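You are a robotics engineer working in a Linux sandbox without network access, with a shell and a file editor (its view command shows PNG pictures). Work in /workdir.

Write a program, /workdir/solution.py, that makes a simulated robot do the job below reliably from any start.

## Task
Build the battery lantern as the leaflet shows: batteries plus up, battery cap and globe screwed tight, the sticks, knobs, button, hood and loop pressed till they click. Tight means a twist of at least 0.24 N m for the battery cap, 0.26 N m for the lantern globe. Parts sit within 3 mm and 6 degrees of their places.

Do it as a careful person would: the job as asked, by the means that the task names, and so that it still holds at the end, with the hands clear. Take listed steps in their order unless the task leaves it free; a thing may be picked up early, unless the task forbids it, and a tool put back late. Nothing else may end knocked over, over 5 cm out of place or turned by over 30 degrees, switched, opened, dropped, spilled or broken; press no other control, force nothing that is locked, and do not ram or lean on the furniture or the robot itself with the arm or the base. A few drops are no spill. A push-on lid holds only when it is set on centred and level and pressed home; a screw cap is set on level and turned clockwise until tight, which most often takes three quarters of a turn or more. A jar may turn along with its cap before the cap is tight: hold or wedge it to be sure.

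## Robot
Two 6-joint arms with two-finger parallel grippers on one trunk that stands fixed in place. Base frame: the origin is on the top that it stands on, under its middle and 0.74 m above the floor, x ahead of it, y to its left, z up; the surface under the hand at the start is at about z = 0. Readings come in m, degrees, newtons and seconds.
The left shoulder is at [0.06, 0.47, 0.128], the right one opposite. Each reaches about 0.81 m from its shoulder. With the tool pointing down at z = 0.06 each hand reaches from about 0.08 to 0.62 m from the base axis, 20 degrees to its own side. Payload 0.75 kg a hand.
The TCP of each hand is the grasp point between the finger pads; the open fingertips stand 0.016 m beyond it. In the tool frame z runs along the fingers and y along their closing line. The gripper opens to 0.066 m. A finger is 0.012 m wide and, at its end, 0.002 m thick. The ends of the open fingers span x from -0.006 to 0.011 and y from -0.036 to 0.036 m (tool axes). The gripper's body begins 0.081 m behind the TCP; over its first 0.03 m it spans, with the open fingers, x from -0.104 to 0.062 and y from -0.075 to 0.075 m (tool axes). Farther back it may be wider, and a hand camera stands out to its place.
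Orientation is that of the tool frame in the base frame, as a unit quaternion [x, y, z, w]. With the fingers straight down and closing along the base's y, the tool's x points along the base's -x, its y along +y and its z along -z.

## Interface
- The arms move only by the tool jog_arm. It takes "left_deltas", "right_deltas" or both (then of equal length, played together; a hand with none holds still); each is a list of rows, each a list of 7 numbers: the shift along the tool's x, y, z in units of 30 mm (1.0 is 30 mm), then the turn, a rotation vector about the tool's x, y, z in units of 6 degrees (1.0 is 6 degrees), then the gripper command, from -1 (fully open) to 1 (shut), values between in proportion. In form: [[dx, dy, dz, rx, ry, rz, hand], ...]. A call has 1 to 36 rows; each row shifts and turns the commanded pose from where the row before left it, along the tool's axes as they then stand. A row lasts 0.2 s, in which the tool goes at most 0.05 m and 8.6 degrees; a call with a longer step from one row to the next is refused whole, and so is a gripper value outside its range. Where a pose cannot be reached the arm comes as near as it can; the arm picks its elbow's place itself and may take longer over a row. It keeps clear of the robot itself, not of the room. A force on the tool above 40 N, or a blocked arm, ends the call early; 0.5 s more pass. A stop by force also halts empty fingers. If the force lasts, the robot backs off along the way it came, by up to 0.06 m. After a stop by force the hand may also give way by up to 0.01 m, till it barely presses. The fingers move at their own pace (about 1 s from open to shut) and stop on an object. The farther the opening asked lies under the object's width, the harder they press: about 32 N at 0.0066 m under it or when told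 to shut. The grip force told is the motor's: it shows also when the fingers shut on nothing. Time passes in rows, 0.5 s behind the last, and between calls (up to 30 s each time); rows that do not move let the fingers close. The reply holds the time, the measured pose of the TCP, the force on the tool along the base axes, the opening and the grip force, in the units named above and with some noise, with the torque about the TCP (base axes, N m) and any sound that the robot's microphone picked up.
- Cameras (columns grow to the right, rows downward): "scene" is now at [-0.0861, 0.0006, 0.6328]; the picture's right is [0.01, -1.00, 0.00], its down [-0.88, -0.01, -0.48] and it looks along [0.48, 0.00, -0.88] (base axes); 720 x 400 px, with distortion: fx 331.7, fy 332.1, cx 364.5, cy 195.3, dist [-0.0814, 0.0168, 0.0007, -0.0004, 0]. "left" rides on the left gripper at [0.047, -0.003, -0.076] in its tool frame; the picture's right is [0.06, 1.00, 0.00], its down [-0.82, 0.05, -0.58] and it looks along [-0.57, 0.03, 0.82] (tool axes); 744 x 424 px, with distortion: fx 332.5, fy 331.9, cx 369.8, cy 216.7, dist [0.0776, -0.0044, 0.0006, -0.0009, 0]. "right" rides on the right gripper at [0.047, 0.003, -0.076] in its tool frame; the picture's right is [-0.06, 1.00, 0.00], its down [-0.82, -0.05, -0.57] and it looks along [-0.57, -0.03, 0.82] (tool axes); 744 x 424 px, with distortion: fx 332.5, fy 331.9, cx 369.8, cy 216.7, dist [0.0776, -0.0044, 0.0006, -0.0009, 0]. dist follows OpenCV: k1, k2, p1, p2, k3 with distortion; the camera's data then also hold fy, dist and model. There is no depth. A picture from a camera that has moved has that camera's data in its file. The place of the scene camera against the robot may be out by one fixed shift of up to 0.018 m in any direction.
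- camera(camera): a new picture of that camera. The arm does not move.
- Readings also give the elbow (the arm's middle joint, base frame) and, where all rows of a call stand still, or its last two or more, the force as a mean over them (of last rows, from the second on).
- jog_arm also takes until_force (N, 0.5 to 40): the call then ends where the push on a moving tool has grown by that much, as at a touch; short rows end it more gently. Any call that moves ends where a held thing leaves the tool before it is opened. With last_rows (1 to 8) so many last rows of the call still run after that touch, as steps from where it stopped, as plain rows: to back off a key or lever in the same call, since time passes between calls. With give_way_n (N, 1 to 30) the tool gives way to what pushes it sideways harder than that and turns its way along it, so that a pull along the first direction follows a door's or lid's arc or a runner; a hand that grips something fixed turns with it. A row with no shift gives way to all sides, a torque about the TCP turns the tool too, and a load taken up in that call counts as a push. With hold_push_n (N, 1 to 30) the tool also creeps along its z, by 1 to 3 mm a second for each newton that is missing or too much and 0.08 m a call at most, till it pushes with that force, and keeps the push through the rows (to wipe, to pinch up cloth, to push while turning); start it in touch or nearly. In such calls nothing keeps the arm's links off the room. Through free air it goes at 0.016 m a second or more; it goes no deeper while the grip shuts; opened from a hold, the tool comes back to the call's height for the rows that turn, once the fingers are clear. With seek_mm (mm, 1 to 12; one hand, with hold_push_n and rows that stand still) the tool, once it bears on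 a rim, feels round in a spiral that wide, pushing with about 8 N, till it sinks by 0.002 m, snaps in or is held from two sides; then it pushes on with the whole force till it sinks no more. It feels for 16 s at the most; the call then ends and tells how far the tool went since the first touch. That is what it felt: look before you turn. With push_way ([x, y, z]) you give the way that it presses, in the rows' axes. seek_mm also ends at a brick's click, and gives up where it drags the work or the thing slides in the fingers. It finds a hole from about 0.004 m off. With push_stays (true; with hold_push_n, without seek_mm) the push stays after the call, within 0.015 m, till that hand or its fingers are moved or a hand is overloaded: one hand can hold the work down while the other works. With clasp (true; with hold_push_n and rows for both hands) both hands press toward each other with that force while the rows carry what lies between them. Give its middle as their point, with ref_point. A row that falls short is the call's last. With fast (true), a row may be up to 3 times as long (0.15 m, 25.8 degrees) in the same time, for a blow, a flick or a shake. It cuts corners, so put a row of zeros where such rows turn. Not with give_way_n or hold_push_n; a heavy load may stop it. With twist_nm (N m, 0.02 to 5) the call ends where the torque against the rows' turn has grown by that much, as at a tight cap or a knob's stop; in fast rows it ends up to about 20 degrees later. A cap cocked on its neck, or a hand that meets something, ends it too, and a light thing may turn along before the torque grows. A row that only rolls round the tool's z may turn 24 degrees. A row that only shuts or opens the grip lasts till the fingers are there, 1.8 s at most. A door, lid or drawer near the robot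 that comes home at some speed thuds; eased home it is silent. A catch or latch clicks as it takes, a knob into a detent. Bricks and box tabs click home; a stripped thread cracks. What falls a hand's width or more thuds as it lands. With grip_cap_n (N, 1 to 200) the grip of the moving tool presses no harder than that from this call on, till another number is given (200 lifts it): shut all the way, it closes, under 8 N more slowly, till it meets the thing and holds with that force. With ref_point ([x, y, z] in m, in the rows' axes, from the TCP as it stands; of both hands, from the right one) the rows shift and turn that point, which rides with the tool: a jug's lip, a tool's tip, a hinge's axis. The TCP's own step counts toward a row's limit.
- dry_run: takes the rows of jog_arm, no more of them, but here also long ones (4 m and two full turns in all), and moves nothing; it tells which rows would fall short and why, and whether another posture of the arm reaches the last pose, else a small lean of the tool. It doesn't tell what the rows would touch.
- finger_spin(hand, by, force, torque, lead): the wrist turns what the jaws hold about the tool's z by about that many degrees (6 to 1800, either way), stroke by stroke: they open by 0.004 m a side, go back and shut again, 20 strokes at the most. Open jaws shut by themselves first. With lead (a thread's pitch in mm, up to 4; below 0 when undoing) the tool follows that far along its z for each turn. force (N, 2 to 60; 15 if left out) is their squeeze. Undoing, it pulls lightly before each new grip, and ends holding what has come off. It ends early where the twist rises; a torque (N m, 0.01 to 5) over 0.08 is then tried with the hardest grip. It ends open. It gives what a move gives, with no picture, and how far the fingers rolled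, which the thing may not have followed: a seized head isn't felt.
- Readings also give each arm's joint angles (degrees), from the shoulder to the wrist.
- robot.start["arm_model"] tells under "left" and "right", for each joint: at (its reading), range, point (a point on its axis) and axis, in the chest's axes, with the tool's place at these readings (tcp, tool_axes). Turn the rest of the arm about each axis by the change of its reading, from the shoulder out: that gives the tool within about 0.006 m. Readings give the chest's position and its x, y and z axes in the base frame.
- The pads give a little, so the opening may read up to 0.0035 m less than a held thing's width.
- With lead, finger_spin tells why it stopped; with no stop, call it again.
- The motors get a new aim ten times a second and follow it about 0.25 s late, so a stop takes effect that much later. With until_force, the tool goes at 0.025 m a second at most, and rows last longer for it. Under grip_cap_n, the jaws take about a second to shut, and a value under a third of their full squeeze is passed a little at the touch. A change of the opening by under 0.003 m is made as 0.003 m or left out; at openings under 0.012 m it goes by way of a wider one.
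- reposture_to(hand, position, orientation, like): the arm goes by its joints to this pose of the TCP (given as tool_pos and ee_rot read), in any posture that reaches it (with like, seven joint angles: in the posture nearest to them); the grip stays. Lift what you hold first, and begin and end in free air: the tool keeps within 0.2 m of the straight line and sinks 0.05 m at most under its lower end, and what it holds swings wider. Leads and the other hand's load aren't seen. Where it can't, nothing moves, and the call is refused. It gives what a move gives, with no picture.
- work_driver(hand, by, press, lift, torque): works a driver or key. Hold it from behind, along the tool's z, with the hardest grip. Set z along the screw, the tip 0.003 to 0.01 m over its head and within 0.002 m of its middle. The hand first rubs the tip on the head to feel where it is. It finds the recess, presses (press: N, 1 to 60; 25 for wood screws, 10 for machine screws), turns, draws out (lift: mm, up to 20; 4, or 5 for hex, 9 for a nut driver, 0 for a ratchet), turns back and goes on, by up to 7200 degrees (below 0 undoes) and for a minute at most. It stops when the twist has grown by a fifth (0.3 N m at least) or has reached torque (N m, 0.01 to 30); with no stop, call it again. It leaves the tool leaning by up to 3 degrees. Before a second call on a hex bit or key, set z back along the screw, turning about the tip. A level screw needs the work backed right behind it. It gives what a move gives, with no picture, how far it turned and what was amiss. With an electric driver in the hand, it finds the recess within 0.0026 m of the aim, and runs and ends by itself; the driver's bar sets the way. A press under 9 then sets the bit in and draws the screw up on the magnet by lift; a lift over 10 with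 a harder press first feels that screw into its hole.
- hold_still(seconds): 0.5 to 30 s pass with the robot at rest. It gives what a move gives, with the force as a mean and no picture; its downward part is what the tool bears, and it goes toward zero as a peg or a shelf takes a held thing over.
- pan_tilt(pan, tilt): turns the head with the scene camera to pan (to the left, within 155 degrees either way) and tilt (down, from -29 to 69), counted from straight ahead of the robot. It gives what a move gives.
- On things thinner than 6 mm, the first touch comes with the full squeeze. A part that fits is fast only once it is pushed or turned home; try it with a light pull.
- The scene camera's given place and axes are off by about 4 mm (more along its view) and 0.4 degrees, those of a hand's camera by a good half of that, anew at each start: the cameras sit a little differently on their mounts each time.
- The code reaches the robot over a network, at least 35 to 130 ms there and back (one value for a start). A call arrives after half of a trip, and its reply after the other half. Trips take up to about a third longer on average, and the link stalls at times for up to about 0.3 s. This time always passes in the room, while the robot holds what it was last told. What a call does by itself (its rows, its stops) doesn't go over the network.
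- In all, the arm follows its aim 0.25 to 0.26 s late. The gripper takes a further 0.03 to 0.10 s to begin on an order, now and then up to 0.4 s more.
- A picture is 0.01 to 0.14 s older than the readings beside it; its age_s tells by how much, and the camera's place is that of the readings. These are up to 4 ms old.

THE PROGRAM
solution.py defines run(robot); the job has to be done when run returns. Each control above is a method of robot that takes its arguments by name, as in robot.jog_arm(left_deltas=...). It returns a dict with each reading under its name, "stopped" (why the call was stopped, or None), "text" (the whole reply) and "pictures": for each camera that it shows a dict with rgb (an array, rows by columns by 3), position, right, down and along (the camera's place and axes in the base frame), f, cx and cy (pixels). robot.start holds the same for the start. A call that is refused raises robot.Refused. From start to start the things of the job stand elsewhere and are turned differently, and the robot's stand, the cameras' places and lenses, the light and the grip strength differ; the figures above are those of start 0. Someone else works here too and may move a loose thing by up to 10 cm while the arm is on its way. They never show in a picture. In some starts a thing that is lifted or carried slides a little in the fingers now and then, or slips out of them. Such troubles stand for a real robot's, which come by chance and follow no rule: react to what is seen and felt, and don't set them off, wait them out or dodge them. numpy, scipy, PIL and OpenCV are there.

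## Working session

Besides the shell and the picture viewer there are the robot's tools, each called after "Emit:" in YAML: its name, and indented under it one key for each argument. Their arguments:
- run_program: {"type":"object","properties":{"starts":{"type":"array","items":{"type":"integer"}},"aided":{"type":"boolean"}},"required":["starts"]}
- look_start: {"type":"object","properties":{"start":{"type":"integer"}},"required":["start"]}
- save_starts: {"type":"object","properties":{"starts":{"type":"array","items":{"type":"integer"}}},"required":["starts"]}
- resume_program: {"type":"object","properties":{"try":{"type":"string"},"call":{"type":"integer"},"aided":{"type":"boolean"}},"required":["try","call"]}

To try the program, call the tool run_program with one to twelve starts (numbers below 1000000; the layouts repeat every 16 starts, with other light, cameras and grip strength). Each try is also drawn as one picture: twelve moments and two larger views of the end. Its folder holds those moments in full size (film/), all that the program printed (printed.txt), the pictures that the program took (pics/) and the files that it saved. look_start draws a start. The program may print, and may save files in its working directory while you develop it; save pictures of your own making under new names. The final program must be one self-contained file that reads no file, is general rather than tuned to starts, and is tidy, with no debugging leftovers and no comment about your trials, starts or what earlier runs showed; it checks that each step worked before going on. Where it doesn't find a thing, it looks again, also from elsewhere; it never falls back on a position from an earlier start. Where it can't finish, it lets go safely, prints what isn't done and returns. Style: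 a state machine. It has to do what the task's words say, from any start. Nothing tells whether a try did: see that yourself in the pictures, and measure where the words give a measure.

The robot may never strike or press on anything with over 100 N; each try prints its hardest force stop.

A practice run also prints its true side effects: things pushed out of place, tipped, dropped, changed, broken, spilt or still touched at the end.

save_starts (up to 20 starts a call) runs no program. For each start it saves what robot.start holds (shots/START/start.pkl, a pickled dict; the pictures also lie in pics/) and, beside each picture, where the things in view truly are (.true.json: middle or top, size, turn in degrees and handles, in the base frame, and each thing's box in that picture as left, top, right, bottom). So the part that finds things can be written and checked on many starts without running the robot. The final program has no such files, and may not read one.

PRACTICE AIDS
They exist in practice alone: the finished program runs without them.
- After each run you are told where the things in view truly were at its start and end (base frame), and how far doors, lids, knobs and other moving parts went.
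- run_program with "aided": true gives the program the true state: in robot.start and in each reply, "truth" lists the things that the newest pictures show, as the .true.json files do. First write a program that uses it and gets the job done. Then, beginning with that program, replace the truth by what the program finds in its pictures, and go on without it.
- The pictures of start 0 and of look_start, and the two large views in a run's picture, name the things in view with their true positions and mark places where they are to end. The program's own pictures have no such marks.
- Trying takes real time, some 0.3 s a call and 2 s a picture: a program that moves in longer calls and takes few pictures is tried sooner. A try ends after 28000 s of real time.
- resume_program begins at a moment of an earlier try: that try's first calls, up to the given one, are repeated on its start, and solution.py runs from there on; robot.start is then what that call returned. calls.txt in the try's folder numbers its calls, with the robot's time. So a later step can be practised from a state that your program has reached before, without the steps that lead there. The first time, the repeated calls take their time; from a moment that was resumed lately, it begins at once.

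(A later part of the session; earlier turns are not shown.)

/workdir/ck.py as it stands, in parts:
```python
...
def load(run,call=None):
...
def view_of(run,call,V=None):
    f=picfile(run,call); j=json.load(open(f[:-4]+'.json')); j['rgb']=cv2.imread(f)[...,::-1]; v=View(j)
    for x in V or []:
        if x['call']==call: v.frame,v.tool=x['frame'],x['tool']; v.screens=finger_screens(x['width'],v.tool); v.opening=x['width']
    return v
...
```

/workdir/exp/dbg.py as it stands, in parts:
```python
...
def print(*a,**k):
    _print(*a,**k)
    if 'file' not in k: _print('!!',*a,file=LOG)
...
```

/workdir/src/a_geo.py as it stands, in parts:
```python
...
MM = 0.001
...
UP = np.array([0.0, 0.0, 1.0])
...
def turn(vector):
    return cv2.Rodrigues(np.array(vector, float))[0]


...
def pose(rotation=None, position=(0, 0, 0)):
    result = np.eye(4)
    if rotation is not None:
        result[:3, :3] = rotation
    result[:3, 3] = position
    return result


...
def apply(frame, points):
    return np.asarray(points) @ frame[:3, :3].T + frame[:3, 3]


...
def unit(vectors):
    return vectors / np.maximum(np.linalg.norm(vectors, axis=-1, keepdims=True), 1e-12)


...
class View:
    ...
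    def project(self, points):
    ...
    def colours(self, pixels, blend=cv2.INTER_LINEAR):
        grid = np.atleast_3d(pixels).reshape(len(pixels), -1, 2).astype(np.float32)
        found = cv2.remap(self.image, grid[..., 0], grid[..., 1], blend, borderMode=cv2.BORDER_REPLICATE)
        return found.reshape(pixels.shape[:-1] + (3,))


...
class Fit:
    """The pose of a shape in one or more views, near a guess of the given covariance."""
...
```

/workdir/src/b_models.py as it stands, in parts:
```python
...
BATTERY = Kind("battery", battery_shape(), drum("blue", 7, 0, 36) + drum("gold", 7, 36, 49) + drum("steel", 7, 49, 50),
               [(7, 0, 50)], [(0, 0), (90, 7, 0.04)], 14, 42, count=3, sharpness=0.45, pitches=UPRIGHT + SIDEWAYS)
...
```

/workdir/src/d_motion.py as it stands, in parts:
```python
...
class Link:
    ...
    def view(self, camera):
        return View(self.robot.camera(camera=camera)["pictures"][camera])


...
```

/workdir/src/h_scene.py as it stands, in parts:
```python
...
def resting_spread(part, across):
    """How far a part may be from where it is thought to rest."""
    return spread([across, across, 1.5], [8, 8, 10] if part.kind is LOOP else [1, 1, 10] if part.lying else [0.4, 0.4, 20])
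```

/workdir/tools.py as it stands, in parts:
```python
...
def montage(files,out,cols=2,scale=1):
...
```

```bash
cd /workdir && grep -h -o "Setback.*" runs/*/log.txt runs/*/printed.txt 2>/dev/null | cut -c1-140 | sort | uniq -c | sort -rn | head -20; grep -h ">>" runs/02[345]*/log.txt | sed 's/^ *>> [0-9]* //' | sed 's/[0-9.-]\+/N/g' | cut -c1-200 | sort | uniq -c | sort -rn | head -30; grep -rh -i "stopped" runs/01*/printed.txt | cut -c1-200 | sort | uniq -c | sort -rn | head
```

```text
     50 Setback in put_down: no place to put the part down
     18 Setback in give_up: no place to put the part down
     10 Setback in take: the fingers missed the battery
      4 Setback in search: no battery is to be seen
      2 Setback in take: the reflector cap is no longer there
      2 Setback in take: the battery cap is no longer there
      2 Setback in survey: stopped in row 17 (left hand): the arm was blocked; the commanded pose is now the measured one
      2 Setback in put_down: stopped in row 7 (left hand): the held thing left the tool; the commanded pose is now the measured one
      2 Setback in insert: the way leads out of reach
      2 Setback in insert: the red button does not go in
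      2 Setback in insert: the led stick does not go in
      2 Setback in insert: the black knob does not go in
      2 Setback in aim: the seal ring cannot be set on in this grip
      2 Setback in aim: stopped in row 8 (left hand): the held thing left the tool; the commanded pose is now the measured one
     89 dry_run left hand would fall short: row N, N, N, N, N (row N: joint N, N at its end (N is at the shoulder); short by N m and N degrees; another posture of the arm reaches the last pose)
     51 dry_run left hand would fall short: row N, N, N, N (row N: joint N, N at its end (N is at the shoulder); short by N m and N degrees; another posture of the arm reaches the last pose)
     40 dry_run left hand would fall short: row N, N, N, N, N, N, N (row N: joint N, N at its end (N is at the shoulder); short by N m and N degrees; another posture of the arm reaches the last pose)
     34 dry_run left hand would fall short: row N, N, N, N, N, N (row N: joint N, N at its end (N is at the shoulder); short by N m and N degrees; another posture of the arm reaches the last pose)
     24 jog_arm heard: snap
     23 jog_arm left hand out of reach, approached as far as the arm can: row N (row N: joint N, N at its end (N is at the shoulder); short by N m and N degrees)
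     18 finger_spin fingers rolled: N | strokes: N
     12 finger_spin fingers rolled: N | strokes: N | stopped: the twist at the wrist rose to the torque asked for
      6 dry_run left hand would fall short: row N, N, N, N, N, N, N, N (row N: joint N, N at its end (N is at the shoulder); short by N m and N degrees; another posture of the arm reaches the last pose)
      5 jog_arm the left tool went since the first touch: [N, N, N] | stopped in row N (left hand): it sank and bears again, or is held from two sides; the commanded pose is now the measured one
      5 jog_arm left hand out of reach, approached as far as the arm can: row N (row N: the arm would meet the robot's body; short by N m and N degrees)
      4 dry_run left hand would fall short: row N, N, N (row N: joint N, N at its end (N is at the shoulder); short by N m and N degrees; another posture of the arm reaches the last pose)
      3 dry_run left hand would fall short: row N (row N: the arm would meet the robot's body; short by N m and N degrees; no clear posture reaches the last pose from here)
      2 jog_arm heard: thud | stopped in row N (left hand): the held thing left the tool; the commanded pose is now the measured one
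      1 jog_arm the left tool went since the first touch: [N, N, N]
      1 jog_arm stopped in row N (left hand): the arm was blocked; the commanded pose is now the measured one
      1 jog_arm heard: pop
      1 dry_run left hand would fall short: row N (row N: the arm would meet the robot's body; short by N m and N degrees; no clear posture reaches the last pose from here; it does with the tool turned by [N,
      1 {'stopped': None, 't': 269.6, "left joints allow a turn about the tool's z of": [170.0, -170.0], 'chest position': [-0.0, 0.0002, 0.1279], 'chest axes': [[1.0, 0.0, 0.0002], [0.0, 1.0, 0.0], [-0.0002,
      1 dict_keys(['stopped', 'text', 'right hand would fall short', 'truth', 'pictures']) right hand would fall short: row 3 (row 3: the arm would meet the robot's body; short by 0.062 m and 0.0 degrees; no 
      1 ['stopped', 'text', 't', 'chest position', 'chest axes', 'head pan, tilt', 'stops so far', 'fingers rolled', 'strokes', 'truth', 'pictures']
      1    >> 530 910.5 fingers rolled: 0.0 | strokes: 2 | stopped: the twist at the wrist rose to the torque asked for
      1    >> 528 898.9 fingers rolled: 737.0 | strokes: 7 | stopped: the twist at the wrist rose to the torque asked for
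      1    >> 344 581.5 fingers rolled: 0.0 | strokes: 2 | stopped: the twist at the wrist rose to the torque asked for
      1    >> 342 569.2 fingers rolled: 13.0 | strokes: 2 | stopped: the twist at the wrist rose to the torque asked for
      1    >> 204 314.0 right hand out of reach, approached as far as the arm can: row 2 (row 2: the arm would meet the other arm; short by 0.046 m and 4.0 degrees) | stopped in row 3 (right hand): the arm wa
```

```bash
cd /workdir && grep -h "held \| take \| aim \|left the" runs/024_start18/log.txt | cut -c1-120 | head -50; grep -h "spin\|measured\|hooked" runs/024_start17/log.txt | cut -c1-200 | head -60
```

```text
40 t=100 cpu=36 take black knob
   held 0.91 50 [-0.2 -0.  -0.2 -0.  -1.  -0.1]
49 t=110 cpu=37 aim black knob
   held 0.88 50 [ 0.  -0.  -0.2 -0.1 -0.8 -0.6]
71 t=137 cpu=40 take red button
   held 0.82 54 [-0.1 -0.1 -0.4 -0.1 -0.5 -0.3]
81 t=149 cpu=41 aim red button
   held 0.96 53 [ 0.2 -0.  -0.6 -0.1 -1.2 -0.7]
103 t=180 cpu=45 take white knob
   held 0.82 49 [-0.  -0.1 -0.6 -0.1  1.2  0.7]
109 t=186 cpu=46 aim white knob
   held 0.87 50 [-0.1  0.   0.1 -0.  -2.8 -0.5]
136 t=222 cpu=52 take battery
   held 0.88 74 [ 0.7  0.1  0.3  0.   0.2 -0. ]
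146 t=234 cpu=53 aim battery
   >> 147 jog_arm heard: thud | stopped in row 8 (left hand): the held thing left the tool; the commanded pose is now th
!! Setback in aim: stopped in row 8 (left hand): the held thing left the tool; the commanded pose is now the measured on
155 t=250 cpu=57 take battery
   held 0.89 78 [-0.5 -0.   0.   0.   0.1 -0.8]
165 t=262 cpu=58 aim battery
   held 0.8 78 [-0.4  0.   0.2  0.  -0.6 -0.1]
192 t=292 cpu=63 take battery
   held 0.82 63 [-0.   0.1 -0.3 -0.   0.  -0. ]
199 t=302 cpu=64 aim battery
   held 0.67 66 [ 0.9  0.2 -0.  -0.   1.2 -1.3]
223 t=335 cpu=72 take battery
240 t=362 cpu=80 take battery
256 t=386 cpu=88 take battery
272 t=411 cpu=96 take battery
289 t=437 cpu=103 take battery
303 t=461 cpu=112 take battery
   held 0.9 60 [ 0.4 -0.4 -0.9  0.  -1.1 -0.4]
   >> 311 jog_arm heard: thud | stopped in row 7 (left hand): the held thing left the tool; the commanded pose is now th
!! Setback in put_down: stopped in row 7 (left hand): the held thing left the tool; the commanded pose is now the measur
   measured 0.85 73 [ 0.4 -0.3  0.2 -0.5 -0.8 -0. ]
   measured 0.87 74 [-0.1  0.8  1.5  0.6  0.   0.1]
   measured 0.96 73 [ 0.   0.2  0.6 -0.4 -0.2 -0.1]
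   measured 0.62 76 [-0.3 -0.1  2.  -1.  -0.3 -0.2]
   measured 0.62 72 [-0.3 -0.3 -0.  -0.8  0.6 -0.1]
   measured 0.53 81 [ 0.3  0.4  2.3 -0.9 -1.1 -0.4]
   measured 0.73 313 [-0.6 -1.1  7.2 -0.4 -0.2 -9.9]
   >> 454 finger_spin fingers rolled: 200.0 | strokes: 3
   spin 200.0 3 [ -1.3  -1.2  -3.9   0.2  -0.4 -19. ] 0.066
   >> 459 finger_spin fingers rolled: 200.0 | strokes: 3
   spin 200.0 3 [ -2.5  -2.4  -5.5  -0.4  -0.1 -18.8] 0.066
   >> 466 finger_spin fingers rolled: 200.0 | strokes: 3
   spin 200.0 3 [ -2.6  -2.6  -4.8  -0.2  -0.4 -19.1] 0.066
   >> 471 finger_spin fingers rolled: 165.0 | strokes: 4 | stopped: the twist at the wrist rose to the torque asked for
   spin 165.0 4 [-2.  -1.8 -5.8  0.2  0.1 11.9] 0.066
   >> 477 finger_spin fingers rolled: 8.0 | strokes: 2 | stopped: the twist at the wrist rose to the torque asked for
   spin 8.0 2 [  0.4   1.7  -2.    0.1  -0.4 -19.6] 0.066
   measured 0.72 313 [ 0.2  0.6  0.7 -0.4  0.3 69.3]
   hooked [ 0.9  0.8 10.5  3.9 -4.6  0. ]
   measured 0.88 113 [ 0.2 -0.4  0.6 -0.8 -0.4 -0.2]
   measured 0.96 89 [-0.4  0.8  2.7  0.4 -0.2  0.1]
   measured 0.92 88 [ 0.4  0.4  3.1 -0.2  0.2  0. ]
   measured 0.96 90 [ 0.3  0.7  1.8  1.  -0.4  0.4]
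   measured 0.88 99 [-0.6  0.4  0.3 -0.8 -0.4 -0.2]
   measured 0.41 153 [-1.1  0.8  7.2  0.1  1.5  0.5]
   >> 674 finger_spin fingers rolled: 200.0 | strokes: 3
   spin 200.0 3 [ -0.2  -1.6  -5.   -0.2   0.2 -19.3] 0.066
   >> 680 finger_spin fingers rolled: 200.0 | strokes: 3
   spin 200.0 3 [  1.1  -0.   -1.4   0.3   0.1 -19.3] 0.0658
   >> 684 finger_spin fingers rolled: 200.0 | strokes: 3
   spin 200.0 3 [ -0.1  -1.7  -5.5  -0.   -0.1 -19.3] 0.066
   >> 687 finger_spin fingers rolled: 113.0 | strokes: 3 | stopped: the twist at the wrist rose to the torque asked for
   spin 113.0 3 [  -0.4    1.6    2.     1.2    1.7 -123.6] 0.0658
   >> 692 finger_spin fingers rolled: 0.0 | strokes: 2 | stopped: the twist at the wrist rose to the torque asked for
   spin 0.0 2 [-1.  -0.9  0.5 -0.4  0.1 -7.5] 0.0656
   measured 0.48 217 [ 0.9 -1.1  1.7  0.8  0.2  0.1]
   measured 0.67 168 [ 0.4  0.2 -1.1  0.2  0.1  0. ]
   measured 0.92 118 [-0.8 -2.  -1.5  0.1 -0.1  2.2]
```

```bash
cd /workdir && cat t36.py; cat lib.py; cat dev_vis.py | head -40; cat tools.py
```

```text
from ck import *
for c in (222,226,239,244,255,260,271,302,306):
    job,V=load('024_start18',c); v=view_of('024_start18',c,V); p=job.part
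    out=[]
    for T in (p.frame,p.frame@pose(turn([np.pi,0,0]),UP*0.036)):
        f=Fit(BATTERY.shape,v,T,resting_spread(p,3),search=12); out+=[round(f.quality,2),f.count,(f.frame[:3,3]*1e3).round(0)]
    print(c,job.state,*out)
import glob,pickle,json,sys
for _f in sorted(glob.glob('/workdir/src/*.py')): exec(compile(open(_f).read(),_f,'exec'))
exec(open('/workdir/dev_vis.py').read())
from tools import montage
np.set_printoptions(suppress=True,precision=3,linewidth=170)
def toolT(s,h): return pose(Rotation.from_quat(s[h+'_ee_rot']).as_matrix(),s[h+'_tool_pos'])
def overlay(shape,view,T,sc=3,box=None,flip=True,more=(),pad=12,gamma=0.6):
    uv=Outline(shape,view,T).pixels
    if box is None:
        q=np.vstack([uv]+[Outline(a,view,b).pixels for a,b in more])
        if not len(q): q=np.array([[20,20],[700,400]])
        box=[max(0,int(q[:,0].min())-pad),max(0,int(q[:,1].min())-pad),int(q[:,0].max())+pad,int(q[:,1].max())+pad]
    im=(255*(view.image[box[1]:box[3],box[0]:box[2],::-1]/255.)**gamma).astype(np.uint8)
    if sc>20: sc=sc/max(im.shape[:2])
    im=cv2.resize(im,None,fx=sc,fy=sc,interpolation=cv2.INTER_CUBIC)
    for q,c in [(uv,(255,0,255))]+[(Outline(a,view,b).pixels,(255,255,0)) for a,b in more]:
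        for p in (q-box[:2]+0.5)*sc-0.5: cv2.circle(im,(int(p[0]*16),int(p[1]*16)),18,c,-1,cv2.LINE_AA,4)
    return np.ascontiguousarray(im[::-1,::-1]) if flip else im
def calib(build,G,free,groups,poses,cov,scales=(3,2,2,1.5,1,1,1),gsd=2.0,T0s=None,quiet=False):
    """joint fit of geometry (mm) and poses; groups = list of view lists that share a pose"""
    G=dict(G); G0=dict(G); poses=list(poses); T0s=T0s or list(poses); L=np.linalg.inv(cov); m=len(free)
    groups=[g if isinstance(g,list) else [g] for g in groups]
    for sg in scales:
        sh=build(G); alt=[build({**G,k:G[k]+0.01}) for k in free]; A=np.eye(m)/gsd**2; b=-np.array([G[k]-G0[k] for k in free])/gsd**2; keep=[]; res=[]
        for g,T,T0 in zip(groups,poses,T0s):
            Jp=[];Jg=[];W=[];O=[]
            for v in g:
                o=Outline(sh,v,T)
                if not len(o.index): continue
                off,w=o.match(sg); eye=apply(inverse(T),v.eye); Jp.append(o.slopes(T))
                Jg.append(np.array([((v.project(apply(T,a.outline(eye)[0][o.index]))-o.pixels)*o.normals).sum(1)/0.01 for a in alt]).T)
                W.append(o.weights*w/(1+(off/(0.5*sg))**2)); O.append(off); res.append((o.weights*w*(abs(off)<1)).sum()/o.weights.sum())
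            Jp,Jg,ww,off=np.vstack(Jp),np.vstack(Jg),np.concatenate(W),np.concatenate(O)
            Hp=np.linalg.inv(Jp.T@(Jp*ww[:,None])+L); Hpg=Jp.T@(Jg*ww[:,None]); bp=Jp.T@(ww*off)-L@change_between(T,T0)
            A+=Jg.T@(Jg*ww[:,None])-Hpg.T@Hp@Hpg; b+=Jg.T@(ww*off)-Hpg.T@Hp@bp; keep.append((Hp,Hpg,bp))
        dg=np.linalg.solve(A,b)
        for k,d in zip(free,dg): G[k]+=d
        poses=[nudged(T,Hp@(bp-Hpg@dg)) for T,(Hp,Hpg,bp) in zip(poses,keep)]
    sdv=np.sqrt(np.diag(np.linalg.inv(A)))
    if not quiet: print(', '.join(f'{k}={G[k]:.2f}({s:.2f})' for k,s in zip(free,sdv)),'q',np.round(res,2) if len(res)<12 else np.round(np.percentile(res,[0,25,50,100]),2))
    return G,poses
def show(x): return np.round(np.asarray(x)*[1e3,1e3,1e3,57.296,57.296,57.296],2)
import cv2, numpy as np, sys
def montage(files,out,cols=2,scale=1):
    ims=[cv2.imread(f) if isinstance(f,str) else f for f in files]
    h=max(i.shape[0] for i in ims); w=max(i.shape[1] for i in ims)
    rows=(len(ims)+cols-1)//cols
    M=np.zeros((rows*h,cols*w,3),np.uint8)
    for k,i in enumerate(ims):
        M[(k//cols)*h:(k//cols)*h+i.shape[0],(k%cols)*w:(k%cols)*w+i.shape[1]]=i
    if scale!=1: M=cv2.resize(M,None,fx=scale,fy=scale,interpolation=cv2.INTER_CUBIC)
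    cv2.imwrite(out,M)
```

```bash
cd /workdir && cat > t37.py <<'E'
from ck import *
ims=[]
for c in (222,226,239,244,255,260,271,302,306):
    job,V=load('024_start18',c); v=view_of('024_start18',c,V); p=job.part
    f=Fit(BATTERY.shape,v,p.frame,resting_spread(p,3),search=12)
    uv=v.project(apply(f.frame,np.array([[0,0,0.018]])))[0].astype(int)
    box=[max(uv[0]-90,0),max(uv[1]-90,0),uv[0]+90,uv[1]+90]
    im=v.image[box[1]:box[3],box[0]:box[2],::-1].astype(np.uint8)
    ims.append(cv2.resize(im,None,fx=1.6,fy=1.6))
montage(ims,'tmp/m.png',5)
E
python t37.py
```

```text
(no output)
```

View /workdir/tmp/m.png

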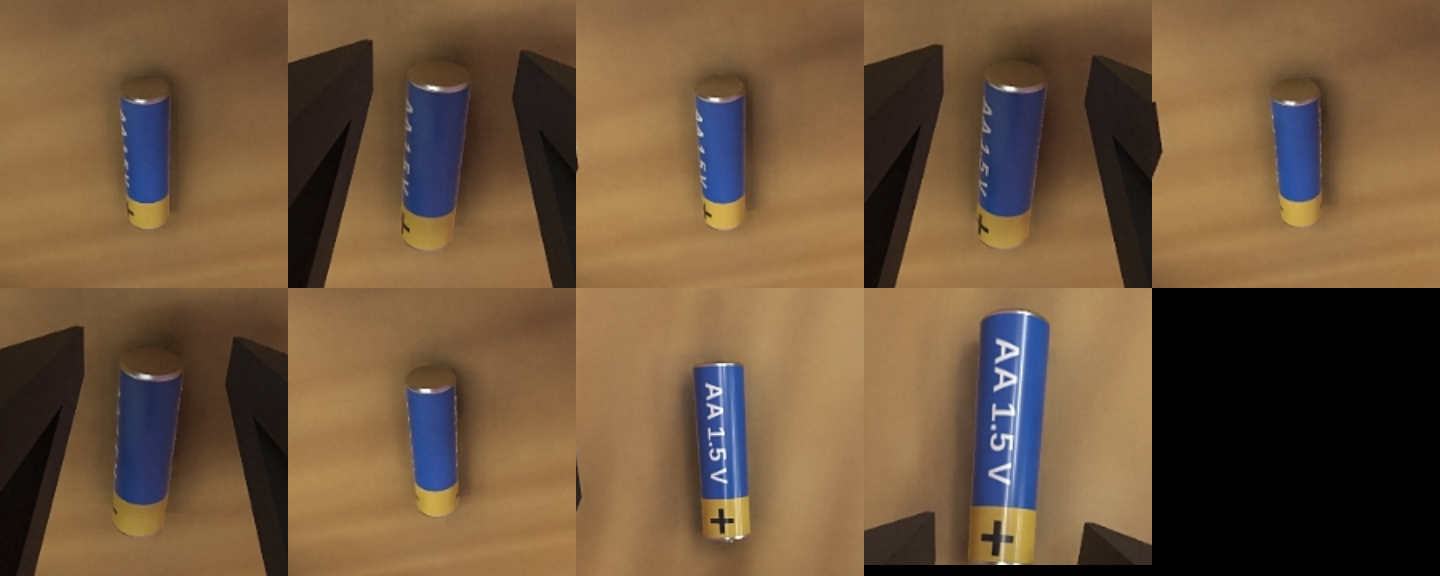

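```bash
cd /workdir && cat > t37.py <<'E'
from ck import *
def yellowness(view,frame):
    axis=apply(frame,np.linspace(0.038,0.047,8)[:,None]*UP)
    points=axis[:,None]+np.linspace(-3,3,5)[:,None]*MM*np.cross(UP,frame[:3,2])+0.006*unit(np.cross(frame[:3,2],np.cross(view.eye-axis[0],frame[:3,2])))
    logs=np.log(view.colours(view.project(points.reshape(-1,3)))+12)
    return np.median(logs@[-1,2,-1])
for c in (222,226,239,244,255,260,271,302,306):
    job,V=load('024_start18',c); v=view_of('024_start18',c,V); p=job.part
    out=[]
    for T in (p.frame,p.frame@pose(turn([np.pi,0,0]),UP*0.036)):
        f=Fit(BATTERY.shape,v,T,resting_spread(p,3),search=12); out+=[round(f.quality,2),round(yellowness(v,f.frame),2),round(yellowness(v,T),2)]
    print(c,job.state,*out)
E
python t37.py
```

```text
222 plan 0.6 0.15 0.15 0.68 0.51 0.51
226 take 0.64 0.13 0.13 0.71 0.42 0.44
239 plan 0.65 0.15 0.15 0.66 0.5 0.51
244 take 0.67 0.1 0.11 0.68 0.44 0.44
255 plan 0.72 0.15 0.15 0.7 0.5 0.5
260 take 0.7 0.1 0.1 0.75 0.44 0.45
271 plan 0.72 0.15 0.15 0.71 0.51 0.51
302 plan 0.85 0.31 0.31 0.75 0.11 0.11
306 take 0.79 0.29 0.27 0.81 0.12 0.12
```

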